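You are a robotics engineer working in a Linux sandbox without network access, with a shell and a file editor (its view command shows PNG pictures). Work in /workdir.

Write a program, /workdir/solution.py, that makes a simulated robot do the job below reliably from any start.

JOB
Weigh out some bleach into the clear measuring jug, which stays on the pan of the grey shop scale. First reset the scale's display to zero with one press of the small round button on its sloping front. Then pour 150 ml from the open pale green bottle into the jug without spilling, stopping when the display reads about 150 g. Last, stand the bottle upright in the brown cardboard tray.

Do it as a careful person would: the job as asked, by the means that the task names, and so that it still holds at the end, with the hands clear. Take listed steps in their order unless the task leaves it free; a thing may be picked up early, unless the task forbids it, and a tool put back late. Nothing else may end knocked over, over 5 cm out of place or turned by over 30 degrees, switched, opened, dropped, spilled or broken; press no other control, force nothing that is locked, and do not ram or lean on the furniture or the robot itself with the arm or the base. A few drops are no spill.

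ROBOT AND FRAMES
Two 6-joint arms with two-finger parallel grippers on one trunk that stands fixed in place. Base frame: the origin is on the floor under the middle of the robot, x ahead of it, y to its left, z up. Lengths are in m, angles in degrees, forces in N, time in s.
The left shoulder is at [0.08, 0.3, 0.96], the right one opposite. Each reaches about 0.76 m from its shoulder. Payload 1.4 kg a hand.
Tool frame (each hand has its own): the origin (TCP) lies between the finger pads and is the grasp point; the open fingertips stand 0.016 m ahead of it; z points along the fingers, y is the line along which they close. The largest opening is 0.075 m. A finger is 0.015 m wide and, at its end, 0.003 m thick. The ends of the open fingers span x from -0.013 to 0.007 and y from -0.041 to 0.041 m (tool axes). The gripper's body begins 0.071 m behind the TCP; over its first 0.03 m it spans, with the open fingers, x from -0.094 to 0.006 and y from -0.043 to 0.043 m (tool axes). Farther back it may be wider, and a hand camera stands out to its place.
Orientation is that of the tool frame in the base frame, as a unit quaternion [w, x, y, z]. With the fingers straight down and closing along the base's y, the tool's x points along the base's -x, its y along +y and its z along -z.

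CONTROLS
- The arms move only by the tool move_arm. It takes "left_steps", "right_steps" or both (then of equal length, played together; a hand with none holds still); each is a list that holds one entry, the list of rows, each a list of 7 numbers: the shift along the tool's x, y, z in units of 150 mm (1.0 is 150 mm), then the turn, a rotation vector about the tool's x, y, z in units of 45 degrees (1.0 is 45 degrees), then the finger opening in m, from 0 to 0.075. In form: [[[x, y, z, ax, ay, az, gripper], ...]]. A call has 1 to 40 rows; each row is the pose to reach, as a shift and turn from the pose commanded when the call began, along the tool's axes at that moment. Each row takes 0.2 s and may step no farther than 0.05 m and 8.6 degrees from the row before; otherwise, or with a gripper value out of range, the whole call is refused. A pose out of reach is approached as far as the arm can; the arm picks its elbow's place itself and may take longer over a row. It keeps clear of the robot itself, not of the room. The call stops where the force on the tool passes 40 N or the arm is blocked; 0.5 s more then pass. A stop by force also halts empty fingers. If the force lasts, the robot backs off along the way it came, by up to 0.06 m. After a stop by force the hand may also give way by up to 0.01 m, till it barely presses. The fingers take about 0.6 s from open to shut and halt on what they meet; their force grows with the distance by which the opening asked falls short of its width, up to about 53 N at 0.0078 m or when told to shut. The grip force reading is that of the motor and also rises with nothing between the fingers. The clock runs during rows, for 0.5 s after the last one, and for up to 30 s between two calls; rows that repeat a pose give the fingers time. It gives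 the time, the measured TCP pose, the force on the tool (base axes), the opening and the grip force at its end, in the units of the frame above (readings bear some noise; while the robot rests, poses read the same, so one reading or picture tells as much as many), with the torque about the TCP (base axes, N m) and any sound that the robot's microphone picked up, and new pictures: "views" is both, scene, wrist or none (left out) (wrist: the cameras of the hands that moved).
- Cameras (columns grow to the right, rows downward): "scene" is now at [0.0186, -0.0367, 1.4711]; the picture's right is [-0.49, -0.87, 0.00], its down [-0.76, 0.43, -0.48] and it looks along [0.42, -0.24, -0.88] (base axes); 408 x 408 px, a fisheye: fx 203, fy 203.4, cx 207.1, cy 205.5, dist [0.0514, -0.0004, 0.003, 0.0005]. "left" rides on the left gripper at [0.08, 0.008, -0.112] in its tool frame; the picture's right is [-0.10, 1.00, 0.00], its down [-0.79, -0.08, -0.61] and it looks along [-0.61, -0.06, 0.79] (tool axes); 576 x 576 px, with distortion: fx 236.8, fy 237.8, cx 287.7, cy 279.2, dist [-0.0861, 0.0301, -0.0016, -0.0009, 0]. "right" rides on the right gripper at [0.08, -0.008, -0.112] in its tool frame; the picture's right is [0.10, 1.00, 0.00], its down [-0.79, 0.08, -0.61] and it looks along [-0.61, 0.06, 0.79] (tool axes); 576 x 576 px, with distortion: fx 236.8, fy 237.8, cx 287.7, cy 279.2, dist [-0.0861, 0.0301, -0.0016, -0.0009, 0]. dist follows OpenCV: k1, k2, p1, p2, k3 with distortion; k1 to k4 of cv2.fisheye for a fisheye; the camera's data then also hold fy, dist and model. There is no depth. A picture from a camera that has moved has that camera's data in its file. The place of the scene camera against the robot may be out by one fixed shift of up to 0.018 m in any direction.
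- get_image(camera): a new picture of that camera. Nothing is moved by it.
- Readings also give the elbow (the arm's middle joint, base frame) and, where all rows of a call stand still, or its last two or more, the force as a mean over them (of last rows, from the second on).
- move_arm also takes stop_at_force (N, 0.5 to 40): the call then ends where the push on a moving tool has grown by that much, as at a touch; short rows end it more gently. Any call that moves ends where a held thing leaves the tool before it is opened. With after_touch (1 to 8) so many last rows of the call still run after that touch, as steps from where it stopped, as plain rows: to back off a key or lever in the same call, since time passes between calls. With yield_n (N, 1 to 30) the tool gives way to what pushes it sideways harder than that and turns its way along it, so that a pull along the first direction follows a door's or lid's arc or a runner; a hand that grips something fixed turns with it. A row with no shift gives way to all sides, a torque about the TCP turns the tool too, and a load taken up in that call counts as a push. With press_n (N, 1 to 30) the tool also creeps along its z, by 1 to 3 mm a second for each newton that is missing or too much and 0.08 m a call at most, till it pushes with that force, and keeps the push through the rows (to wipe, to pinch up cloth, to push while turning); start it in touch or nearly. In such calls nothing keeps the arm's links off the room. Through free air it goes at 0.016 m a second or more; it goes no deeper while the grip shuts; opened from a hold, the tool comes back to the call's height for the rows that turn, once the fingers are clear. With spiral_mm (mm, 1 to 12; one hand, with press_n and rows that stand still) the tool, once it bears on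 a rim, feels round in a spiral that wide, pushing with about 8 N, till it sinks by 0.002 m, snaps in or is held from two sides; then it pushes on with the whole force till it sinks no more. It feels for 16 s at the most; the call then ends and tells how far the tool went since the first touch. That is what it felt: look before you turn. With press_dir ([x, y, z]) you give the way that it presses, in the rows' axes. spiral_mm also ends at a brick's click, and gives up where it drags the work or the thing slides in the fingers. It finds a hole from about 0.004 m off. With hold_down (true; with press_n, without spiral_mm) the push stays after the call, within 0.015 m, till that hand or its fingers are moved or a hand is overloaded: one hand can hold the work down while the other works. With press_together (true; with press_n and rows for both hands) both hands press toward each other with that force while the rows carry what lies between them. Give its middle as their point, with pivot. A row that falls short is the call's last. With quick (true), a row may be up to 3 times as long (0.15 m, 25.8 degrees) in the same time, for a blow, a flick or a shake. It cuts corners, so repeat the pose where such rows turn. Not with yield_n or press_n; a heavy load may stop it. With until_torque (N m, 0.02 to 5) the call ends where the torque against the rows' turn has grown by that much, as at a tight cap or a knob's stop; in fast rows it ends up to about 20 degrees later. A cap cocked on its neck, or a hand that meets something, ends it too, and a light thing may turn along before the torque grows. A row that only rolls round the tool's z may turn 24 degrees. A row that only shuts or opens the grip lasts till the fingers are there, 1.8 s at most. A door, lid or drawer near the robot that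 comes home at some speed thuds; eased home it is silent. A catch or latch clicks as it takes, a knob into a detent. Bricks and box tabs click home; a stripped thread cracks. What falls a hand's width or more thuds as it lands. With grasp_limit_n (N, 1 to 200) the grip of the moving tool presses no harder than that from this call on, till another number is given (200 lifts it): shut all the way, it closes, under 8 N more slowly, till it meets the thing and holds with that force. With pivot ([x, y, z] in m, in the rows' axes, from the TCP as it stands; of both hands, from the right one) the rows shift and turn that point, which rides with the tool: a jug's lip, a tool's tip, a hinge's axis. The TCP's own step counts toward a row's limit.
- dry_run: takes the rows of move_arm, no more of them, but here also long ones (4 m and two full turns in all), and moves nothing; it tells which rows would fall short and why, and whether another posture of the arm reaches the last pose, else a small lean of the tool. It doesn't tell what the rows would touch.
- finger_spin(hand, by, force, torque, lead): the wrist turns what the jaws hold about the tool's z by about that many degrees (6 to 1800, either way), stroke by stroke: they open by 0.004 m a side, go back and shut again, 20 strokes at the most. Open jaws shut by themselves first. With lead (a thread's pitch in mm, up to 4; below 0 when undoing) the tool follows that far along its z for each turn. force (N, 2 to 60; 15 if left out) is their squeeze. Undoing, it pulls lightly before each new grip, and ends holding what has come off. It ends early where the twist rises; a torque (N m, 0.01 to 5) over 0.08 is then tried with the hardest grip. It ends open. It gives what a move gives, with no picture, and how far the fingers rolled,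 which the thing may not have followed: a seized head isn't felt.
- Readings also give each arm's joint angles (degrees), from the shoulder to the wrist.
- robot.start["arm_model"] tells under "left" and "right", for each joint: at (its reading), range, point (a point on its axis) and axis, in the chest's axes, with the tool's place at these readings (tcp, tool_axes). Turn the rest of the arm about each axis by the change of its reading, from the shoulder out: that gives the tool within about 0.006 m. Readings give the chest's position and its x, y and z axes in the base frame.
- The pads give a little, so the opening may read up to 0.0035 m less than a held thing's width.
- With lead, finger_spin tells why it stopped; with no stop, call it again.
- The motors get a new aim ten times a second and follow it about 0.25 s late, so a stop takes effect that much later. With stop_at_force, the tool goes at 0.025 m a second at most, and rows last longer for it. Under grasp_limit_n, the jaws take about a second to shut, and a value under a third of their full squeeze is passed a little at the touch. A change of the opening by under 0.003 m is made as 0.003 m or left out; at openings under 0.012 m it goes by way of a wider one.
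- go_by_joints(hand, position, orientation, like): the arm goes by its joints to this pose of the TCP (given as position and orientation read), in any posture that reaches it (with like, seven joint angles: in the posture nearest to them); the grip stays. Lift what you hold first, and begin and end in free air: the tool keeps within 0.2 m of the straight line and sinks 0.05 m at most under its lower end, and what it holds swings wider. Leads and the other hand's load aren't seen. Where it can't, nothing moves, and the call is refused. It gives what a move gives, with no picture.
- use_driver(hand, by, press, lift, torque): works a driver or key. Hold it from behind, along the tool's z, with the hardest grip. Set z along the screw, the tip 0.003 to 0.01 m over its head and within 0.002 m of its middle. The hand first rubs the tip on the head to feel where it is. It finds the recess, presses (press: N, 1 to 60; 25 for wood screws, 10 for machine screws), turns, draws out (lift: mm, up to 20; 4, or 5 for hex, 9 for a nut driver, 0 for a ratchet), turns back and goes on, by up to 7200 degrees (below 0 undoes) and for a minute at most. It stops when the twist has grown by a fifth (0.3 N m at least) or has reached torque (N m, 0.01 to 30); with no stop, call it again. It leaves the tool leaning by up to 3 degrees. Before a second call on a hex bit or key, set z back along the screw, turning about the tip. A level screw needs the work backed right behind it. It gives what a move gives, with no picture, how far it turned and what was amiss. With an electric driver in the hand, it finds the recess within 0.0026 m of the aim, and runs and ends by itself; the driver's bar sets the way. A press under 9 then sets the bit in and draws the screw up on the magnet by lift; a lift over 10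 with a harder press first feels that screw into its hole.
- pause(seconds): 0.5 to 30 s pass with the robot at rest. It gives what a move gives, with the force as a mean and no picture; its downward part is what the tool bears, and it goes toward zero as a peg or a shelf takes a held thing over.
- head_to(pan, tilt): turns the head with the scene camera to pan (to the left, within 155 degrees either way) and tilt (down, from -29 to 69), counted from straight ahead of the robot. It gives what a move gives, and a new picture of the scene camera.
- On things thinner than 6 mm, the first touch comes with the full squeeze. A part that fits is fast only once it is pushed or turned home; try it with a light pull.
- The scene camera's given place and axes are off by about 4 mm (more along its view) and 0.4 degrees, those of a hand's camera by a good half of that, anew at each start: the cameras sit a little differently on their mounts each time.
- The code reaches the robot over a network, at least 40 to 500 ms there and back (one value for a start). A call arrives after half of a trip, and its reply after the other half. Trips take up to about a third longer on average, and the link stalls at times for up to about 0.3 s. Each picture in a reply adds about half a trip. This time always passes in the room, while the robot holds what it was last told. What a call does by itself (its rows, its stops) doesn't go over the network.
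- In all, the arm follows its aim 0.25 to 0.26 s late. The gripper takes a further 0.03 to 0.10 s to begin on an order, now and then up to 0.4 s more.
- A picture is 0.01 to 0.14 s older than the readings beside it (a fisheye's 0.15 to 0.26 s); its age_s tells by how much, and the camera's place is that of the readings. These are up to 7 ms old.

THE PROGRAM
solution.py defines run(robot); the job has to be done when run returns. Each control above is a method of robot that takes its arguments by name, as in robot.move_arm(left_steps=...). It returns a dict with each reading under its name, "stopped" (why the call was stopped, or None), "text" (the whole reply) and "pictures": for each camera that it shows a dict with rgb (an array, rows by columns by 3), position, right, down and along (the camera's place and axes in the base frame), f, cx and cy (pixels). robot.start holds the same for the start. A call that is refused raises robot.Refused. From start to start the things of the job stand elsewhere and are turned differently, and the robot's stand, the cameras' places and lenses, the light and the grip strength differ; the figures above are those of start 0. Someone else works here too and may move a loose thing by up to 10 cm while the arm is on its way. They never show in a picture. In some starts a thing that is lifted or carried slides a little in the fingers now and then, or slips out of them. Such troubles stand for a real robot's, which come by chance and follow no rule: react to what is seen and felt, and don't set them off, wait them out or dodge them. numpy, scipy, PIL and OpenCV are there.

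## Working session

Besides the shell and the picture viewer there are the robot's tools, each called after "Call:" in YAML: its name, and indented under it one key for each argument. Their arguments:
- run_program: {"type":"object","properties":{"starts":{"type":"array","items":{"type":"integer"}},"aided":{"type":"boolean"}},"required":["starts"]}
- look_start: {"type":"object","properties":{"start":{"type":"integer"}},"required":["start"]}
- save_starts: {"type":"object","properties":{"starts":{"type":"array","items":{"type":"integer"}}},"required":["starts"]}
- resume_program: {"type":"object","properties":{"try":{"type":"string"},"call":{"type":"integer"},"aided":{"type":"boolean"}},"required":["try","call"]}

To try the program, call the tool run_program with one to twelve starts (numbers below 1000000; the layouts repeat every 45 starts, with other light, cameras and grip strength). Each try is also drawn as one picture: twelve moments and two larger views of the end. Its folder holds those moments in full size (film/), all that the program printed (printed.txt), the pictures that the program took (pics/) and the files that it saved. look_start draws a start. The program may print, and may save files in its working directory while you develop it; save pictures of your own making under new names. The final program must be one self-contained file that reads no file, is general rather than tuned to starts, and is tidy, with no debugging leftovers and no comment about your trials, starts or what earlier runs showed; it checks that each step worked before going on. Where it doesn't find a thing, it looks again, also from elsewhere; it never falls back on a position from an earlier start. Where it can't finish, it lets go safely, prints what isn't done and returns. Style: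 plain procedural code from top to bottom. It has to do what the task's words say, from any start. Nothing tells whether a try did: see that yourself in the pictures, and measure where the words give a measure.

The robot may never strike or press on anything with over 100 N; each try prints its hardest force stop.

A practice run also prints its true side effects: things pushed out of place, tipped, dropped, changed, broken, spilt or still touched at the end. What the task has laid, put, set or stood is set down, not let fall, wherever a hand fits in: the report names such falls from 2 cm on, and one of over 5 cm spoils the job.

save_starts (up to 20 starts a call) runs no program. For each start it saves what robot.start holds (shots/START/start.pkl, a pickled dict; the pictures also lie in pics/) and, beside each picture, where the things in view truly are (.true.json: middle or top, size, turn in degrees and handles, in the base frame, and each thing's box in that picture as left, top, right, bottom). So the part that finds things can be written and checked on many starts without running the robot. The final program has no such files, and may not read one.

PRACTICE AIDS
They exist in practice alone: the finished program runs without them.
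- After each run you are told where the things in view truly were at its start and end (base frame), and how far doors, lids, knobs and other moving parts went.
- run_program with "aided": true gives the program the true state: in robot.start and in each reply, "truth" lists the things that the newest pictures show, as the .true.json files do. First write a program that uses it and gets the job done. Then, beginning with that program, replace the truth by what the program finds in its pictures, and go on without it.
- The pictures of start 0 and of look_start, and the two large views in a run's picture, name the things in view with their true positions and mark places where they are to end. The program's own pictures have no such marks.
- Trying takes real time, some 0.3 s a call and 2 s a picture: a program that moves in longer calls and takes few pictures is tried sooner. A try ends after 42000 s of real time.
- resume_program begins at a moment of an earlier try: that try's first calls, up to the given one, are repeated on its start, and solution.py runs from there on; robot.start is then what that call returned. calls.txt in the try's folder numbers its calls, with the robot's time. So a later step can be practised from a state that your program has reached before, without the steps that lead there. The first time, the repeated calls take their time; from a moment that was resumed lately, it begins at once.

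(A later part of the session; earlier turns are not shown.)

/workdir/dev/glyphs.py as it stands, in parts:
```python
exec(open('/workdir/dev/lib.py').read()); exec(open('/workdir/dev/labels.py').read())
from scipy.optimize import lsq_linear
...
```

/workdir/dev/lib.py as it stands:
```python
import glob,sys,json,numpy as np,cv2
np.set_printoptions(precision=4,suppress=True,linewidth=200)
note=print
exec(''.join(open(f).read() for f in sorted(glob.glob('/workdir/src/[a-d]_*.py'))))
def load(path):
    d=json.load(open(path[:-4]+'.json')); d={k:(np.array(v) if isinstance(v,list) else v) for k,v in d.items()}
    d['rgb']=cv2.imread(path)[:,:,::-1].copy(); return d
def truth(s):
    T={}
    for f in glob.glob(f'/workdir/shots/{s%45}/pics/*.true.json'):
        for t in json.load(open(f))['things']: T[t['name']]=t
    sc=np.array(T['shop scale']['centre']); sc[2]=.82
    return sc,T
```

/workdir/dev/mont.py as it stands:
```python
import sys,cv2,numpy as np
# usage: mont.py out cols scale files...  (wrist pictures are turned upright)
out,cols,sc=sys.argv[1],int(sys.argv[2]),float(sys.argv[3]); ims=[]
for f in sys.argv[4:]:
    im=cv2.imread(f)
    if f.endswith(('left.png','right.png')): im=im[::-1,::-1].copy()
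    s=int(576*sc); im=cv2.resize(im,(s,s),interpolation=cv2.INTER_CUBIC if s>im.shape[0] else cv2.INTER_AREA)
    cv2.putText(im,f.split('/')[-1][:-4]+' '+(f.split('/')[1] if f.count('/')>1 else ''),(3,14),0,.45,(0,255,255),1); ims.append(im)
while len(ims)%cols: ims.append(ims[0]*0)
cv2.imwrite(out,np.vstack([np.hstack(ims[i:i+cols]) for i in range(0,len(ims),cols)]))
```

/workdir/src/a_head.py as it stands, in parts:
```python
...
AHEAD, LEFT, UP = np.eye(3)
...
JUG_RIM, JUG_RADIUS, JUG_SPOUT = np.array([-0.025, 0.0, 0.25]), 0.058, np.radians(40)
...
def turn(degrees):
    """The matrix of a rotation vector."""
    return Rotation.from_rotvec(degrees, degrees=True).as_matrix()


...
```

View /workdir/runs/013_start2/film.png

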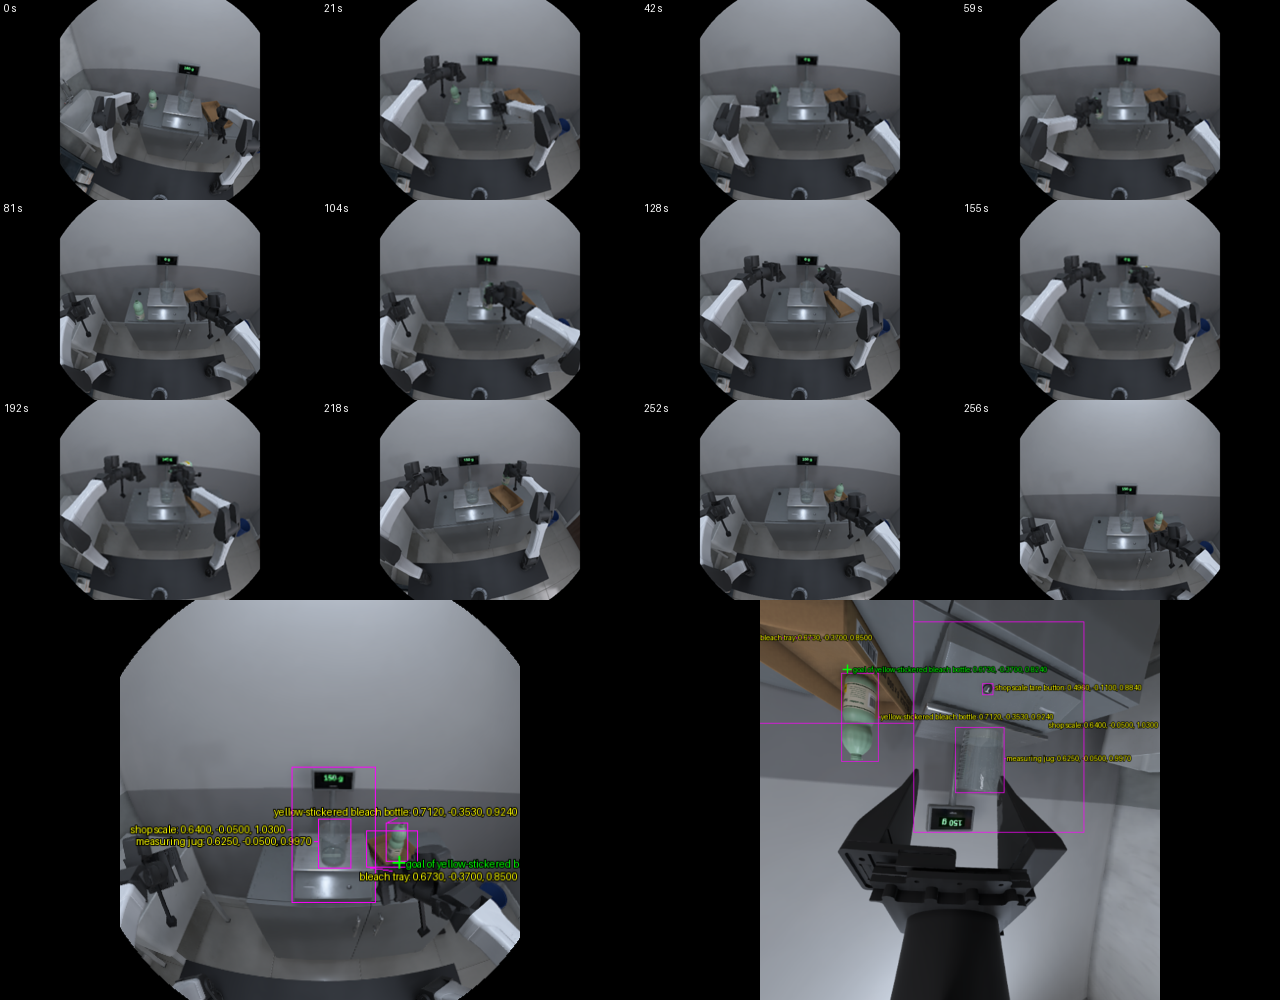

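```bash
cd /workdir; for s in 2 33 17; do echo == $s; grep -E "^(ALIGN|BUTTON|WAIST|GRIP|STALL|CLAMP|watch|tray|stray|WEIGHED|jug|camera|mouth|neck)" runs/013_start$s/log.txt | cut -c1-260; done
```

```text
== 2
watch swing [-0.393 -0.833 -0.969]
BUTTON error [-0.023 -0.007  0.006] gap -0.006
WAIST [0.044 0.28  0.111]
GRIP left 0.0606
STALL left [ 0.006 -0.002 -0.001]
WAIST [-0.134  0.218  0.111]
GRIP right 0.0608
tray (array([ 0.695, -0.364,  0.813]), 21) 0.77
watch swing [-0.223 -0.844 -1.738]
jug [-0.002  0.002  0.   ] 0.93
camera [ 0.002  0.026 -0.006] 0.67
mouth [ 0.016  0.008 -0.01 ] 0.44 0.94
neck [ 0.007 -0.012 -0.011] 0.81
ALIGN 13 error [ 0.023 -0.004 -0.01 ] miss [ 0.028 -0.006 -0.011] mouth-rim [ 0.075 -0.166  0.114] [('bottle', [0.707, -0.268, 1.114], 47, 14.0), ('ng jug', [0.625, -0.05, 0.997], 0, 0.0)]
jug [-0.002  0.004  0.   ] 0.89
camera [ 0.002  0.021 -0.009] 0.62
mouth [-0.005 -0.003  0.003] 0.46 0.98
neck [-0.003  0.005 -0.011] 0.78
ALIGN 6 error [ 0.015 -0.002 -0.007] miss [-0.006  0.006  0.006] mouth-rim [ 0.025 -0.079  0.132] [('bottle', [0.676, -0.184, 1.129], 48, 22.0), ('ng jug', [0.625, -0.05, 0.997], 0, 0.0)]
jug [0.002 0.006 0.   ] 0.69
camera [ 0.006  0.014 -0.015] 0.54
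mouth [-0.001 -0.001 -0.001] 0.46 0.98
neck [-0.002  0.003 -0.007] 0.76
ALIGN 0 error [ 0.012  0.001 -0.008] miss [-0.007  0.001  0.006] mouth-rim [ 0.002 -0.022  0.132] [('bottle', [0.661, -0.126, 1.131], 48, 27.0), ('ng jug', [0.625, -0.05, 0.997], 0, 0.0)]
WEIGHED 140 [('bottle', [0.67, -0.136, 1.172], 79, 35.0), ('ng jug', [0.625, -0.05, 0.997], 0, 0.0)]
WEIGHED 145 [('bottle', [0.67, -0.136, 1.172], 78, 34.0), ('ng jug', [0.625, -0.05, 0.997], 0, 0.0)]
WEIGHED 150 [('bottle', [0.67, -0.135, 1.173], 78, 35.0), ('ng jug', [0.625, -0.05, 0.997], 0, 0.0)]
stray cm2 0.0
STALL right [ 0.002 -0.002 -0.001]
tray None 0.6
tray None 0.6
tray None 0.6
tray None 0.6
== 33
watch swing [6.    6.    3.506]
BUTTON error [ 0.013 -0.003  0.008] gap -0.015000000000000001
WAIST [0.092 0.228 0.111]
GRIP left 0.0611
STALL left [ 0.008 -0.001 -0.028]
WAIST [-0.15   0.212  0.111]
GRIP right 0.0624
tray (array([ 0.767, -0.348,  0.823]), 6) 0.93
watch swing [6.   6.   2.94]
jug [0.002 0.    0.   ] 0.95
camera [-0.025  0.032  0.033] 0.59
mouth [-0.03  -0.019 -0.023] 0.32 0.97
neck [-0.008  0.014  0.009] 0.73
ALIGN 13 error [-0.037 -0.005 -0.023] miss [-0.034 -0.003 -0.031] mouth-rim [ 0.023 -0.167  0.094] [('bottle', [0.749, -0.228, 1.094], 48, -119.0), ('ng jug', [0.675, 0.0, 0.997], 0, 0.0)]
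jug [0.002 0.002 0.   ] 0.92
camera [-0.027  0.03   0.033] 0.58
mouth [0.005 0.003 0.003] 0.36 0.99
neck [ 0.009 -0.013  0.   ] 0.73
ALIGN 6 error [-0.023 -0.014 -0.02 ] miss [ 0.014 -0.015  0.002] mouth-rim [ 0.049 -0.101  0.127] [('bottle', [0.774, -0.151, 1.128], 51, -115.0), ('ng jug', [0.675, 0.0, 0.997], 0, 0.0)]
jug [0.006 0.006 0.   ] 0.65
camera [-0.022  0.03   0.03 ] 0.54
mouth [ 0.01   0.007 -0.001] 0.31 0.99
neck [ 0.003 -0.003 -0.008] 0.79
ALIGN 0 error [-0.011 -0.01  -0.021] miss [ 0.015  0.006 -0.01 ] mouth-rim [ 0.024 -0.017  0.115] [('bottle', [0.742, -0.067, 1.113], 50, -109.0), ('ng jug', [0.675, 0.0, 0.997], 0, 0.0)]
jug [0.004 0.006 0.   ] 0.66
camera [-0.024  0.032  0.033] 0.53
mouth [-0.002 -0.001  0.002] 0.37 0.98
neck [-0.001  0.002 -0.008] 0.75
ALIGN 0 error [-0.014 -0.01  -0.019] miss [-0.002  0.001  0.005] mouth-rim [ 0.007 -0.022  0.13 ] [('bottle', [0.729, -0.071, 1.126], 50, -109.0), ('ng jug', [0.675, 0.0, 0.997], 0, 0.0)]
WEIGHED 135 [('bottle', [0.734, -0.085, 1.178], 79, -127.0), ('ng jug', [0.675, 0.0, 0.997], 0, 0.0)]
WEIGHED 145 [('bottle', [0.733, -0.084, 1.181], 78, -126.0), ('ng jug', [0.675, 0.0, 0.997], 0, 0.0)]
WEIGHED 155 [('bottle', [0.733, -0.085, 1.183], 78, -126.0), ('ng jug', [0.675, 0.0, 0.997], 0, 0.0)]
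stray cm2 0.1
STALL right [0.003 0.    0.001]
tray None 0.6
tray (array([ 0.772, -0.343,  0.823]), 9) 0.6
== 17
watch swing [1.225 2.428 2.305]
BUTTON error [-0.016  0.012  0.012] gap -0.015000000000000001
WAIST [-0.098  0.314  0.111]
GRIP left 0.0614
STALL left [ 0.004 -0.    -0.   ]
WAIST [-0.136  0.216  0.111]
GRIP right 0.0607
tray (array([ 0.756, -0.464,  0.821]), 132) 0.84
watch swing [1.222 2.313 1.973]
jug [0.004 0.004 0.   ] 0.93
camera [0.009 0.016 0.006] 0.69
mouth [ 0.008  0.003 -0.017] 0.31 0.93
neck [ 0.008 -0.016 -0.006] 0.77
ALIGN 13 error [ 0.017 -0.013 -0.017] miss [ 0.015 -0.016 -0.022] mouth-rim [ 0.043 -0.184  0.103] [('bottle', [0.728, -0.342, 1.095], 42, 32.0), ('ng jug', [0.675, -0.1, 0.997], 0, 0.0)]
jug [0.002 0.006 0.   ] 0.9
camera [0.008 0.018 0.009] 0.7
mouth [0.002 0.001 0.002] 0.32 0.95
neck [ 0.003 -0.005 -0.01 ] 0.81
ALIGN 6 error [ 0.022 -0.017 -0.015] miss [ 0.012 -0.002 -0.002] mouth-rim [ 0.032 -0.092  0.123] [('bottle', [0.721, -0.248, 1.113], 43, 41.0), ('ng jug', [0.675, -0.1, 0.997], 0, 0.0)]
jug [0.004 0.008 0.   ] 0.79
camera [0.009 0.015 0.006] 0.57
mouth [0.006 0.004 0.002] 0.36 0.97
neck [ 0.    -0.    -0.012] 0.79
ALIGN 0 error [ 0.027 -0.013 -0.013] miss [0.009 0.006 0.005] mouth-rim [ 0.015 -0.018  0.131] [('bottle', [0.705, -0.177, 1.121], 44, 46.0), ('ng jug', [0.675, -0.1, 0.997], 0, 0.0)]
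jug [0.004 0.008 0.   ] 0.8
camera [0.009 0.015 0.006] 0.6
mouth [ 0. -0.  0.] 0.37 0.98
neck [-0.001  0.002 -0.012] 0.78
ALIGN 0 error [ 0.026 -0.011 -0.013] miss [0.002 0.003 0.007] mouth-rim [ 0.008 -0.021  0.132] [('bottle', [0.698, -0.178, 1.122], 44, 46.0), ('ng jug', [0.675, -0.1, 0.997], 0, 0.0)]
WEIGHED 135 [('bottle', [0.705, -0.193, 1.166], 78, 33.0), ('ng jug', [0.675, -0.1, 0.997], 0, 0.0)]
WEIGHED 145 [('bottle', [0.705, -0.193, 1.168], 78, 33.0), ('ng jug', [0.675, -0.1, 0.997], 0, 0.0)]
WEIGHED 150 [('bottle', [0.705, -0.193, 1.169], 77, 33.0), ('ng jug', [0.675, -0.1, 0.997], 0, 0.0)]
stray cm2 0.0
STALL right [0.002 0.    0.001]
tray None 0.6
tray None 0.6
tray None 0.6
tray None 0.6
```

```bash
cd /workdir && for s in 2 33 17; do echo == $s; grep -E "^(POUR|WEIGHED|display)" runs/013_start$s/log.txt | cut -c1-70 | awk '/^display/{d=$0; next} {print $0, "   ", d}' | grep -v " g 0 " ; done
```

```text
== 2
POUR t 159.4 roll 86.0 g 15 rate 3.3 now 8.7     display [15 10] [0.024 0.065]
POUR t 160.3 roll 86.53 g 30 rate 12.2 now 27.1     display [30 20] [0.022 0.054]
POUR t 161.2 roll 86.77 g 35 rate 13.7 now 38.2     display [35 25] [0.027 0.057]
POUR t 162.1 roll 86.95 g 40 rate 8.9 now 42.0     display [40 45] [0.026 0.082]
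POUR t 162.9 roll 87.32 g 45 rate 8.0 now 46.7     display [45 40] [0.032 0.069]
POUR t 163.8 roll 87.68 g 60 rate 9.3 now 57.1     display [60 80] [0.019 0.042]
POUR t 164.7 roll 88.04 g 65 rate 10.4 now 66.2     display [65 85] [0.023 0.047]
POUR t 165.6 roll 88.35 g 75 rate 10.6 now 75.5     display [75 70] [0.041 0.082]
POUR t 166.4 roll 88.66 g 85 rate 10.8 now 84.6     display [85 80] [0.033 0.07 ]
POUR t 167.3 roll 88.92 g 80 rate 6.4 now 84.5     display [80 90] [0.044 0.055]
POUR t 168.3 roll 89.39 g 100 rate 7.9 now 96.0     display [100 105] [0.025 0.064]
POUR t 169.2 roll 89.85 g 105 rate 8.6 now 104.5     display [105 100] [0.034 0.068]
POUR t 170.1 roll 90.24 g 115 rate 11.9 now 116.4     display [115 110] [0.038 0.071]
POUR t 171.0 roll 90.3 g 125 rate 9.4 now 124.0     display [125 135] [0.036 0.065]
POUR t 171.8 roll 90.34 g 130 rate 9.1 now 130.7     display [130 120] [0.024 0.049]
POUR t 172.7 roll 90.29 g 135 rate 7.6 now 136.1     display [135 125] [0.03  0.056]
WEIGHED 140 [('bottle', [0.67, -0.136, 1.172], 79, 35.0), ('ng jug', [     display [140 145] [0.03  0.072]
POUR t 181.2 roll 89.29 g 145 rate 5.6 now 145.0     display [145 140] [0.034 0.064]
WEIGHED 145 [('bottle', [0.67, -0.136, 1.172], 78, 34.0), ('ng jug', [     display [145 140] [0.034 0.065]
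POUR t 189.5 roll 88.29 g 145 rate 0.0 now 145.0     display [145 140] [0.033 0.065]
POUR t 190.4 roll 88.42 g 145 rate 0.0 now 145.0     display [145 140] [0.034 0.065]
POUR t 191.3 roll 88.54 g 145 rate -0.0 now 145.0     display [145 140] [0.033 0.064]
POUR t 192.1 roll 88.66 g 145 rate 0.0 now 145.0     display [145 140] [0.033 0.064]
POUR t 193.0 roll 88.77 g 145 rate -0.0 now 145.0     display [145 140] [0.033 0.064]
POUR t 193.9 roll 88.89 g 145 rate -0.0 now 145.0     display [145 140] [0.033 0.064]
POUR t 194.8 roll 89.02 g 145 rate -0.0 now 145.0     display [145 140] [0.032 0.064]
POUR t 195.7 roll 89.14 g 145 rate -0.0 now 145.0     display [145 140] [0.034 0.064]
POUR t 196.5 roll 89.26 g 145 rate 0.0 now 145.0     display [145 140] [0.033 0.064]
POUR t 197.4 roll 89.37 g 145 rate -0.0 now 145.0     display [145 140] [0.033 0.064]
POUR t 198.3 roll 89.49 g 145 rate -0.0 now 145.0     display [145 140] [0.034 0.064]
POUR t 199.2 roll 89.62 g 150 rate 1.7 now 148.5     display [150 160] [0.033 0.043]
WEIGHED 150 [('bottle', [0.67, -0.135, 1.173], 78, 35.0), ('ng jug', [     display [150 160] [0.033 0.042]
== 33
POUR t 190.8 roll 84.5 g 10 rate 3.0 now 7.2     display [10 15] [0.031 0.093]
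POUR t 191.7 roll 85.25 g 20 rate 6.9 now 17.7     display [20 30] [0.029 0.081]
POUR t 192.7 roll 85.71 g 30 rate 10.1 now 29.9     display [30 20] [0.029 0.08 ]
POUR t 193.7 roll 86.07 g 45 rate 11.9 now 43.8     display [45 40] [0.034 0.09 ]
POUR t 194.7 roll 86.34 g 50 rate 10.5 now 52.0     display [50 60] [0.034 0.055]
POUR t 195.7 roll 86.68 g 55 rate 8.0 now 57.0     display [55 65] [0.034 0.055]
POUR t 196.7 roll 87.14 g 70 rate 8.0 now 67.0     display [70 75] [0.04  0.111]
POUR t 197.7 roll 87.59 g 75 rate 9.0 now 76.0     display [75 70] [0.045 0.109]
POUR t 198.7 roll 88.0 g 85 rate 9.5 now 85.5     display [85 95] [0.036 0.087]
POUR t 199.7 roll 88.39 g 95 rate 8.5 now 94.0     display [95 85] [0.052 0.065]
POUR t 200.7 roll 88.82 g 105 rate 10.0 now 105.0     display [105 100] [0.034 0.083]
POUR t 201.7 roll 89.18 g 115 rate 10.0 now 115.0     display [115 110] [0.04  0.088]
POUR t 202.7 roll 89.37 g 125 rate 10.0 now 125.0     display [125 135] [0.032 0.071]
POUR t 203.7 roll 89.37 g 135 rate 10.0 now 135.0     display [135 125] [0.029 0.064]
WEIGHED 135 [('bottle', [0.734, -0.085, 1.178], 79, -127.0), ('ng jug'     display [135 125] [0.032 0.067]
POUR t 212.5 roll 88.37 g 145 rate 5.0 now 145.0     display [145 140] [0.037 0.079]
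WEIGHED 145 [('bottle', [0.733, -0.084, 1.181], 78, -126.0), ('ng jug'     display [145 140] [0.039 0.083]
POUR t 221.3 roll 87.37 g 145 rate 0.0 now 145.0     display [145 140] [0.04  0.082]
POUR t 222.3 roll 87.5 g 145 rate 0.0 now 145.0     display [145 140] [0.04  0.087]
POUR t 223.3 roll 87.64 g 145 rate -0.0 now 145.0     display [145 140] [0.038 0.082]
POUR t 224.3 roll 87.78 g 145 rate -0.0 now 145.0     display [145 140] [0.04  0.084]
POUR t 225.3 roll 87.91 g 145 rate -0.0 now 145.0     display [145 140] [0.038 0.081]
POUR t 226.3 roll 88.05 g 145 rate -0.0 now 145.0     display [145 140] [0.039 0.085]
POUR t 227.3 roll 88.18 g 145 rate -0.0 now 145.0     display [145 140] [0.038 0.083]
POUR t 228.3 roll 88.32 g 145 rate -0.0 now 145.0     display [145 140] [0.04  0.084]
POUR t 229.3 roll 88.46 g 150 rate 1.5 now 148.5     display [150 160] [0.035 0.056]
WEIGHED 155 [('bottle', [0.733, -0.085, 1.183], 78, -126.0), ('ng jug'     display [155 165] [0.037 0.06 ]
== 17
POUR t 176.9 roll 89.0 g 15 rate 4.5 now 10.2     display [15 10] [0.029 0.097]
POUR t 177.9 roll 89.55 g 30 rate 10.9 now 27.1     display [30 20] [0.028 0.073]
POUR t 178.9 roll 89.87 g 40 rate 13.9 now 41.7     display [40 45] [0.036 0.099]
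POUR t 179.9 roll 90.06 g 45 rate 10.0 now 47.5     display [45 40] [0.038 0.1  ]
POUR t 180.9 roll 90.42 g 55 rate 8.0 now 54.5     display [55 65] [0.038 0.077]
POUR t 181.8 roll 90.88 g 60 rate 7.2 now 60.3     display [60 80] [0.022 0.044]
POUR t 182.8 roll 91.32 g 70 rate 8.4 now 69.6     display [70 75] [0.031 0.094]
POUR t 183.8 roll 91.76 g 80 rate 8.8 now 79.2     display [80 85] [0.036 0.089]
POUR t 184.7 roll 92.18 g 80 rate 7.3 now 82.9     display [80 90] [0.062 0.069]
POUR t 185.7 roll 92.62 g 100 rate 9.4 now 96.2     display [100 105] [0.03 0.08]
POUR t 186.7 roll 93.0 g 110 rate 11.4 now 109.3     display [110 120] [0.031 0.082]
POUR t 187.7 roll 93.22 g 120 rate 13.0 now 122.0     display [120 130] [0.025 0.063]
POUR t 188.7 roll 93.14 g 130 rate 10.0 now 130.0     display [130 120] [0.024 0.057]
POUR t 189.7 roll 93.05 g 135 rate 8.5 now 136.5     display [135 125] [0.024 0.056]
WEIGHED 135 [('bottle', [0.705, -0.193, 1.166], 78, 33.0), ('ng jug',      display [135 125] [0.024 0.056]
POUR t 198.7 roll 92.05 g 140 rate 5.0 now 140.0     display [140 145] [0.038 0.092]
POUR t 199.7 roll 92.01 g 140 rate 2.5 now 140.8     display [140 145] [0.037 0.092]
POUR t 200.7 roll 92.06 g 140 rate 1.5 now 141.0     display [140 145] [0.038 0.092]
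POUR t 201.7 roll 92.16 g 140 rate -0.0 now 140.0     display [140 145] [0.039 0.092]
POUR t 202.7 roll 92.34 g 140 rate -0.0 now 140.0     display [140 160] [0.038 0.091]
POUR t 203.6 roll 92.52 g 140 rate -0.0 now 140.0     display [140 145] [0.038 0.093]
POUR t 204.6 roll 92.68 g 145 rate 1.6 now 143.5     display [145 140] [0.032 0.076]
POUR t 205.8 roll 92.75 g 145 rate 2.2 now 145.8     display [145 140] [0.034 0.076]
WEIGHED 145 [('bottle', [0.705, -0.193, 1.168], 78, 33.0), ('ng jug',      display [145 140] [0.032 0.075]
POUR t 214.5 roll 91.75 g 150 rate 5.0 now 150.0     display [150 160] [0.033 0.054]
WEIGHED 150 [('bottle', [0.705, -0.193, 1.169], 77, 33.0), ('ng jug',      display [150 160] [0.036 0.056]
```

```bash
cd /workdir && cat > dev/mouth.py <<'E'
# true mouth relative to the true rim, from aided logs: python3 dev/mouth.py RUN
exec(open('/workdir/dev/lib.py').read())
import re,ast
for d in sorted(glob.glob(f'/workdir/runs/{sys.argv[1]}_start*')):
    s=int(d.split('start')[1]); sc,T=truth(s); rim=sc+JUG_RIM
    lines=open(d+'/log.txt').read().splitlines()
    b=None; Rh=None; Rin=None; gripped=False; out=[]; n=0; poured=[]
    def solve():
        def f(x):
            R=turn(np.r_[x,0])@Rh@Rin
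            return [np.degrees(np.arccos(R[2,2]))-b[1],((np.degrees(np.arctan2(R[1,0],R[0,0]))-b[2]+180)%360-180),x[0]*.03,x[1]*.03]
        x=least_squares(f,[0,0]).x; R=turn(np.r_[x,0])@Rh@Rin
        return (b[0]+.1005*R[:,2]-rim),x
    for l in lines:
        m=re.match(r'\s+TRUTH yellow\S+ bleach bottle (\[.*?\]) tilt (\S+) yaw (\S+)',l)
        if m: b=(np.array(ast.literal_eval(m[1])),float(m[2]),float(m[3]))
        m=re.match(r'\d+ r t \S+ p \[(.*?)\] q (\[.*?\])',l)
        if m:
            w,x,y,z=ast.literal_eval(m[2]); Rh=Rotation.from_quat([x,y,z,w]).as_matrix()
            if gripped and Rin is None and b[0][2]>.935: Rin=Rh.T@turn(b[2]*UP)
        if l.startswith('GRIP right'): gripped=True; Rin=None
        if l.startswith('ALIGN'):
            seen=np.array(re.search(r'mouth-rim \[(.*?)\]',l)[1].split(),float)
            t=ast.literal_eval(l[l.index('[('):])[0]; b=(np.array(t[1]),t[2],t[3]); tm,x=solve()
            out=[f'seen {seen*1000} true {(tm*1000).round()} E {x.round(0)}']
        if l.startswith('POUR') and ' g 0 ' not in l: poured.append((solve()[0]*1000).round())
    print(s,*out,'| pouring',poured[0] if poured else '',poured[-1] if poured else '')
E
python3 dev/mouth.py 013; cat runs/013_start2/calls.txt | sed -n '120,125p'; ls runs/013_start2/pics | wc -l
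```

```text
17 seen [  8. -21. 132.] true [ -6. -20. 124.] E [0. 1.] | pouring [-10.  -7. 100.] [-10.  -7. 110.]
2 seen [  2. -22. 132.] true [ -8. -25. 128.] E [ 4. -3.] | pouring [ -9.  -9. 105.] [ -5.  -7. 115.]
33 seen [  7. -22. 130.] true [ 24.  -5. 121.] E [-12.  13.] | pouring [  9.  -5. 113.] [  5.  -9. 130.]
120 146.2 s move_arm
121 146.3 s get_image
122 147.1 s move_arm
123 147.2 s get_image
124 148.0 s move_arm
125 148.1 s get_image
202
```

```bash
cd /workdir && f=$(ls runs/013_start2/pics/*_left.png | tail -32 | head -1); g=$(ls runs/013_start33/pics/*_left.png | tail -27 | head -1); h=$(ls runs/013_start17/pics/*_left.png | tail -22 | head -1); python3 dev/mont.py tmp/a.png 3 0.9 $f $g $h $(ls runs/013_start2/pics/*_scene.png | tail -6 | head -1) $(ls runs/013_start33/pics/*_scene.png | tail -4 | head -1) $(ls runs/013_start17/pics/*_scene.png | tail -6 | head -1)
```

```text
(no output)
```

View /workdir/tmp/a.png

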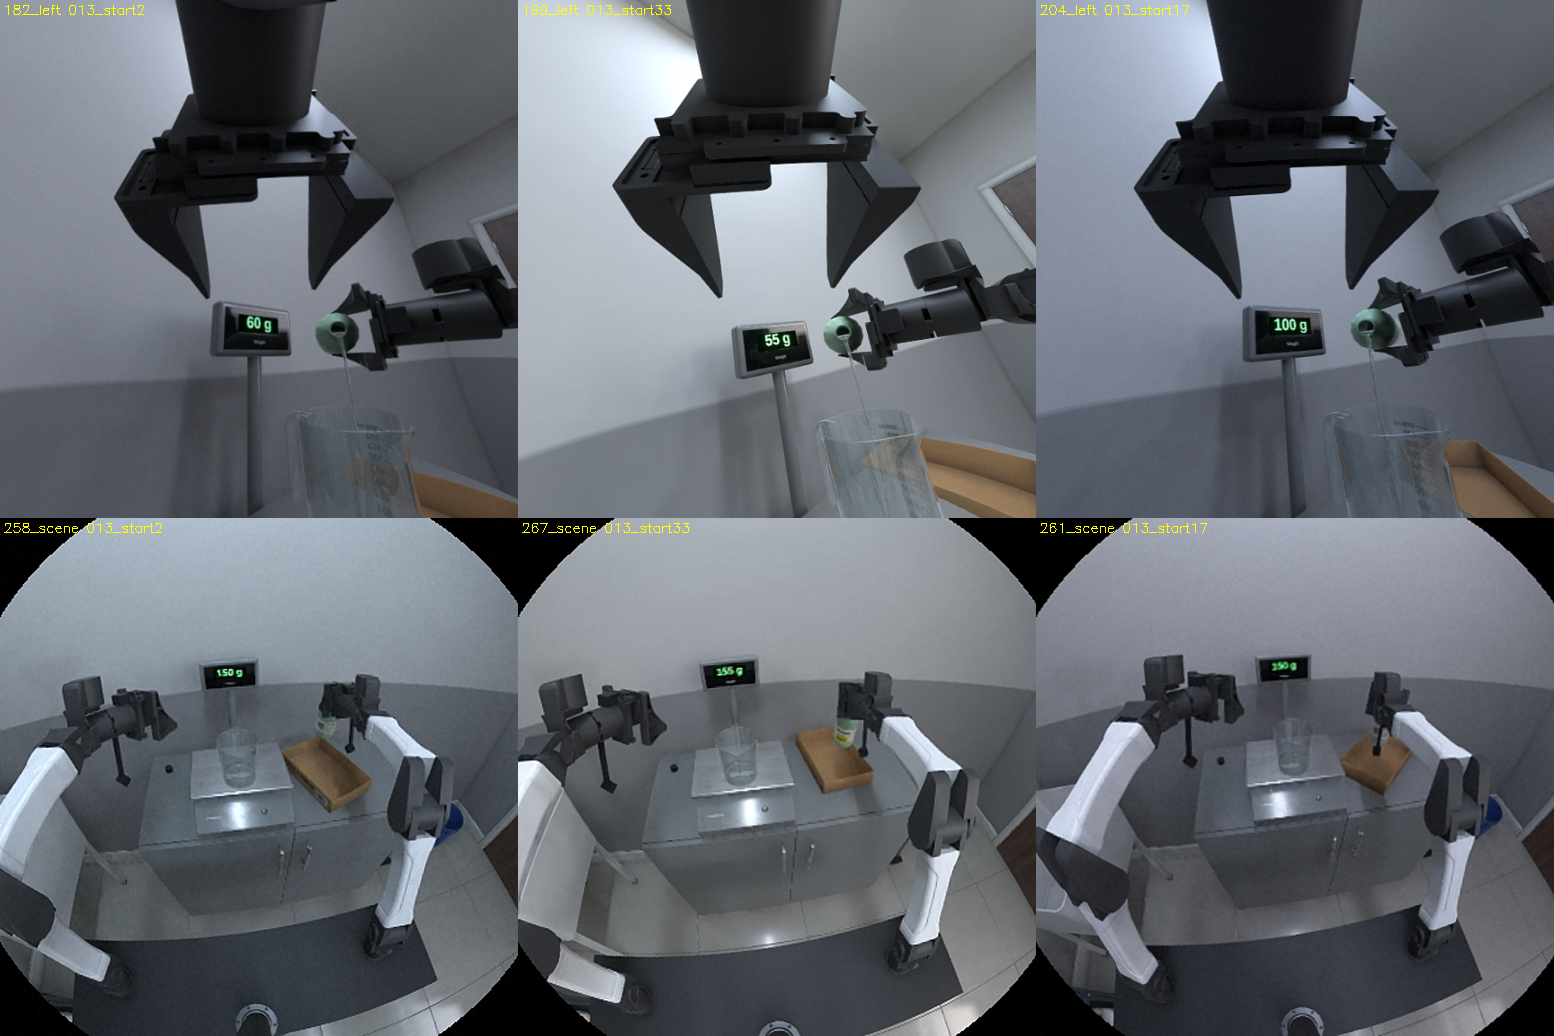

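```bash
cd /workdir && for s in 33 17; do sed -n '/^watch/,/^BUTTON/p' runs/013_start$s/log.txt | sed '/^BUTTON/q' | sed 's/ q \[[^]]*\]//' | cut -c1-170; done; sed -n '/^stray/,$p' runs/013_start17/log.txt | sed 's/ q \[[^]]*\]//' | cut -c1-170
```

```text
watch swing [6.    6.    3.506]
5 l t 10.6 p [0.556 0.18  1.195] lag [-2.  2.  1.] [-0.6 -0.2 -0.3] al [0. 0. 0. 0. 0. 0.] F [-4.  0. -4.] w 0.075  
6 r t 13.6 p [ 0.458 -0.072  0.971] lag [-1. -1. -1.] [-0.1  0.3  0.1] al [0. 0. 0. 0. 0. 0.] F [ 0. -0.  0.] w 0.0  
button [ 0.527 -0.056  0.907] 1.0
8 r t 15.8 p [ 0.485 -0.066  0.953] lag [-4. -0. -1.] [-0.2  0.2 -0.4] al [0. 0. 0. 0. 0. 0.] F [-8. -3. -2.] w 0.0  
9 r t 16.6 p [ 0.491 -0.066  0.955] lag [-2.  1.  1.] [-0.  -0.1 -0.2] al [ 4.  0.  1.  0. -0.  0.] F [-2. -1.  0.] w 0.0  
button [ 0.534 -0.057  0.901] 1.0
11 r t 18.2 p [ 0.513 -0.063  0.93 ] lag [-3. -0.  2.] [-0.1  0.1 -0.2] al [ 4.  0.  1.  0. -0.  0.] F [-6. -3. -1.] w 0.0  
button [ 0.536 -0.056  0.898] 0.96
13 r t 19.2 p [ 0.519 -0.062  0.918] lag [-4. -1.  2.] [-0.2  0.3 -0.2] al [ 4.  0.  1.  0. -0.  0.] F [-10.  -4.  -2.] w 0.0  
14 r t 20.0 p [ 0.521 -0.061  0.917] lag [-4. -1.  2.] [-0.2  0.3 -0.2] al [ 3.  1.  0.  0. -0.  0.] F [-5. -2. -1.] w 0.0  
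15 r t 20.8 p [ 0.522 -0.06   0.914] lag [-4. -1.  3.] [-0.2  0.3 -0.2] al [ 3.  1.  0.  0. -0.  0.] F [-5. -2. -1.] w 0.0  
16 r t 21.6 p [ 0.524 -0.06   0.913] lag [-4. -1.  4.] [-0.1  0.  -0.2] al [ 2.  0. -0.  0. -0.  0.] F [-2. -1. -0.] w 0.0  
17 r t 22.4 p [ 0.525 -0.059  0.908] lag [-4. -1.  2.] [-0.2  0.2 -0.1] al [ 2.  0. -0.  0. -0.  0.] F [-6. -1.  0.] w 0.0  
18 r t 23.2 p [ 0.527 -0.059  0.907] lag [-5. -1.  3.] [-0.2  0.3 -0.2] al [ 2.  0. -0.  0. -0.  0.] F [-6. -2.  0.] w 0.0  
19 r t 24.0 p [ 0.528 -0.058  0.905] lag [-5. -1.  3.] [-0.2  0.2 -0.1] al [ 2.  0. -0.  0. -0.  0.] F [-5. -2. -0.] w 0.0  
20 r t 24.8 p [ 0.53  -0.058  0.902] lag [-5. -1.  3.] [-0.3  0.3 -0.2] al [ 2.  0. -0.  0. -0.  0.] F [-7. -3.  0.] w 0.0  
21 r t 25.6 p [ 0.531 -0.058  0.902] lag [-6. -2.  5.] [-0.4  0.5 -0.2] al [ 2.  0. -0.  0. -0.  0.] F [-12.  -5.   0.] w 0.0  [('heard', 'click')]
BUTTON error [ 0.013 -0.003  0.008] gap -0.015000000000000001
watch swing [1.225 2.428 2.305]
5 l t 11.3 p [0.58  0.066 1.208] lag [-1.  2.  4.] [-0.3 -0.6  0. ] al [0. 0. 0. 0. 0. 0.] F [-5.  2. -4.] w 0.0751  
6 r t 13.7 p [ 0.488 -0.187  0.966] lag [ 1. -1. -3.] [ 0.1  1.  -0.3] al [0. 0. 0. 0. 0. 0.] F [7. 2. 2.] w 0.0  
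button [ 0.529 -0.16   0.907] 1.0
8 r t 15.6 p [ 0.492 -0.17   0.961] lag [ 1. -1.  6.] [ 0.4 -0.4  0.3] al [0. 0. 0. 0. 0. 0.] F [-3. -2.  0.] w 0.0  
9 r t 16.3 p [ 0.49  -0.17   0.955] lag [ 0. -1.  6.] [ 0.3 -0.5  0.3] al [-1.  0. -6. -0.  0. -0.] F [ 0. -1.  2.] w 0.0  
button [ 0.53  -0.158  0.904] 1.0
11 r t 17.8 p [ 0.504 -0.165  0.924] lag [-4. -2.  0.] [0.1 0.2 0.3] al [-1.  0. -6. -0.  0. -0.] F [-5. -2. -1.] w 0.0  
12 r t 18.8 p [ 0.512 -0.162  0.931] lag [-0. -1.  2.] [ 0.2 -0.1  0.3] al [ 4.  2. -1. -0. -0. -0.] F [-3. -2. -2.] w 0.0  
13 r t 19.5 p [ 0.512 -0.162  0.931] lag [ 3. -0.  4.] [ 0.3 -0.3  0.2] al [ 1.  1. -2. -0.  0. -0.] F [2. 0. 2.] w 0.0  
14 r t 20.3 p [ 0.506 -0.164  0.923] lag [ 0. -0. -2.] [-0.   0.5  0.2] al [-2.  0. -4. -0.  0. -0.] F [3. 1. 1.] w 0.0  
button [ 0.536 -0.157  0.898] 0.83
16 r t 21.3 p [ 0.514 -0.162  0.914] lag [-3. -1.  1.] [0.1 0.3 0.1] al [-2.  0. -4. -0.  0. -0.] F [-7. -2. -0.] w 0.0  
17 r t 22.1 p [ 0.52  -0.161  0.915] lag [-2. -0.  2.] [ 0.1 -0.2  0.1] al [ 1.  1. -1. -0.  0. -0.] F [-6. -1. -1.] w 0.0  
18 r t 22.9 p [ 0.52  -0.161  0.912] lag [-4. -1.  1.] [0.1 0.1 0.1] al [ 1.  0. -1. -0.  0. -0.] F [-4. -1. -0.] w 0.0  
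19 r t 23.6 p [ 0.523 -0.16   0.911] lag [-4. -1.  1.] [0.1 0.1 0.1] al [ 2.  0. -0. -0.  0. -0.] F [-4. -2.  0.] w 0.0  
20 r t 24.4 p [ 0.525 -0.16   0.909] lag [-4. -1.  2.] [0.1 0.2 0.1] al [ 2.  0. -0. -0.  0. -0.] F [-6. -1. -1.] w 0.0  
21 r t 25.2 p [ 0.527 -0.159  0.906] lag [-4. -1.  1.] [0.1 0.3 0. ] al [ 2.  0. -0. -0.  0. -0.] F [-6. -2.  0.] w 0.0  
22 r t 26.0 p [ 0.529 -0.159  0.903] lag [-4. -1.  1.] [0.1 0.3 0. ] al [ 2.  0. -0. -0.  0. -0.] F [-6. -1. -0.] w 0.0  
23 r t 26.8 p [ 0.53  -0.159  0.902] lag [-4. -1.  2.] [0.1 0.3 0. ] al [ 2.  0. -0. -0.  0. -0.] F [-5. -2. -1.] w 0.0  
24 r t 27.6 p [ 0.531 -0.159  0.902] lag [-5. -1.  4.] [0.1 0.4 0. ] al [ 2.  0. -0. -0.  0. -0.] F [-7. -2.  1.] w 0.0  [('heard', 'click')]
BUTTON error [-0.016  0.012  0.012] gap -0.015000000000000001
stray cm2 0.0
   TRUTH yellow-stickered bleach bottle [0.68, -0.398, 0.982] tilt 9 yaw 1.0 {'foot_top_z': [0.875, 1.089]}
233 r t 239.6 p [ 0.676 -0.402  1.01 ] lag [ -5.   4. -14.] [0.3 3.1 0.3] al [ 1. -4. 22.  0. -4. -1.] F [-1.  0. -0.] w 0.0596  
   TRUTH yellow-stickered bleach bottle [0.679, -0.399, 0.974] tilt 9 yaw 1.0 {'foot_top_z': [0.867, 1.081]}
235 r t 240.7 p [ 0.675 -0.403  1.001] lag [ -6.   3. -15.] [0.3 3.4 0.3] al [ 1. -4. 64.  0. -4. -1.] F [-1.  1.  0.] w 0.0596  
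   TRUTH yellow-stickered bleach bottle [0.679, -0.398, 0.967] tilt 10 yaw 1.0 {'foot_top_z': [0.859, 1.074]}
236 r t 241.7 p [ 0.675 -0.402  0.994] lag [ -5.   3. -14.] [0.3 2.8 0.3] al [ 1. -3. 56.  0. -3. -1.] F [-1.  1. -0.] w 0.0596  
   TRUTH yellow-stickered bleach bottle [0.68, -0.398, 0.96] tilt 10 yaw 1.0 {'foot_top_z': [0.853, 1.068]}
237 r t 242.7 p [ 0.676 -0.402  0.988] lag [ -5.   3. -13.] [0.5 2.9 0.5] al [ 1. -2. 48.  0. -2. -1.] F [-1.  1. -1.] w 0.0596  
   TRUTH yellow-stickered bleach bottle [0.679, -0.398, 0.951] tilt 10 yaw 1.0 {'foot_top_z': [0.843, 1.059]}
238 r t 243.7 p [ 0.674 -0.402  0.978] lag [ -6.   2. -14.] [0.5 3.  0.3] al [ 1. -2. 40.  0. -2. -1.] F [-1.  0. -0.] w 0.0596  
   TRUTH yellow-stickered bleach bottle [0.678, -0.398, 0.943] tilt 10 yaw 1.0 {'foot_top_z': [0.836, 1.051]}
239 r t 244.7 p [ 0.674 -0.402  0.971] lag [ -6.   3. -14.] [0.5 3.2 0.4] al [ 1. -2. 32.  0. -2. -1.] F [ 0.  1. -0.] w 0.0596  
   TRUTH yellow-stickered bleach bottle [0.678, -0.398, 0.935] tilt 10 yaw 1.0 {'foot_top_z': [0.828, 1.043]}
240 r t 245.7 p [ 0.674 -0.402  0.963] lag [ -6.   3. -14.] [0.5 3.1 0.4] al [ 1. -2. 24.  0. -2. -1.] F [ 1. -0.  0.] w 0.0596  
   TRUTH yellow-stickered bleach bottle [0.679, -0.398, 0.928] tilt 10 yaw 1.0 {'foot_top_z': [0.82, 1.035]}
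241 r t 246.7 p [ 0.675 -0.402  0.955] lag [ -5.   2. -14.] [0.5 3.  0.5] al [ 1. -2. 16.  0. -2. -1.] F [-0.  0.  1.] w 0.0596  
   TRUTH yellow-stickered bleach bottle [0.682, -0.398, 0.927] tilt 9 yaw 1.0 {'foot_top_z': [0.82, 1.034]}
242 r t 247.7 p [ 0.677 -0.402  0.954] lag [-3.  3. -6.] [0.3 1.9 0.4] al [ 1. -2.  8.  0. -2. -1.] F [-0.  0.  1.] w 0.0596  
243 r t 248.7 p [ 0.678 -0.402  0.954] lag [-2.  2.  1.] [ 0.4  0.5 -0. ] al [ 0. -1.  0.  0. -1. -0.] F [-4.  1.  2.] w 0.0596  
244 r t 249.7 p [ 0.679 -0.401  0.953] lag [-0.  1.  9.] [ 0.2 -0.9 -0.3] al [ 0. -0. -8.  0. -0. -0.] F [-3. -0.  3.] w 0.0596  
   TRUTH yellow-stickered bleach bottle [0.687, -0.399, 0.927] tilt 9 yaw 1.0 {'foot_top_z': [0.82, 1.034]}
245 r t 250.6 p [ 0.682 -0.402  0.953] lag [ 2.  0. 16.] [-0.  -1.8 -0.4] al [  0.  -0. -16.   0.  -0.  -0.] F [-4.  1.  4.] w 0.0596  
STALL right [0.002 0.    0.001]
246 r t 251.6 p [ 0.682 -0.401  0.954] lag [-0.  1.  5.] [-0.  -1.1 -0.2] al [0. 0. 0. 0. 0. 0.] F [-7.  0.  0.] w 0.0596  
   TRUTH yellow-stickered bleach bottle [0.671, -0.388, 0.924] tilt 0 yaw 3.0 {'foot_top_z': [0.824, 1.025]}
247 r t 253.6 p [ 0.682 -0.403  0.954] lag [-0. -0.  5.] [-0.  -1.1 -0.2] al [0. 0. 0. 0. 0. 0.] F [-5. -1.  0.] w 0.0744  
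   TRUTH yellow-stickered bleach bottle [0.664, -0.384, 0.925] tilt 0 yaw 19.0 {'foot_top_z': [0.824, 1.026]}
248 r t 255.2 p [ 0.66  -0.39   0.944] lag [ -0.   0. -14.] [0.1 1.  0.2] al [0. 0. 0. 0. 0. 0.] F [-1.  1. -2.] w 0.0747  
   TRUTH yellow-stickered bleach bottle [0.661, -0.381, 0.924] tilt 0 yaw 29.0 {'foot_top_z': [0.824, 1.025]}
249 r t 256.9 p [ 0.624 -0.367  0.97 ] lag [ 2. -0. -8.] [0.1 0.9 0.3] al [0. 0. 0. 0. 0. 0.] F [6. 0. 0.] w 0.0744  
250 r t 258.3 p [ 0.582 -0.341  1.038] lag [ 4.  1. -5.] [0.  0.4 0.2] al [0. 0. 0. 0. 0. 0.] F [ 8. -0.  1.] w 0.0744  
251 l t 263.5 p [0.332 0.451 1.083] lag [2. 1. 3.] [ 0.3 -0.4  0. ] al [0. 0. 0. 0. 0. 0.] F [ 3. -0.  2.] w 0.0751  
252 r t 266.9 p [ 0.363 -0.199  1.061] lag [3. 1. 1.] [ 0.3 -0.2 -0.4] al [0. 0. 0. 0. 0. 0.] F [ 4. -1.  4.] w 0.0744  
bottle in scene [ 0.68  -0.391  0.932] 0.53
tray None 0.6
tray None 0.6
tray None 0.6
tray None 0.6
```

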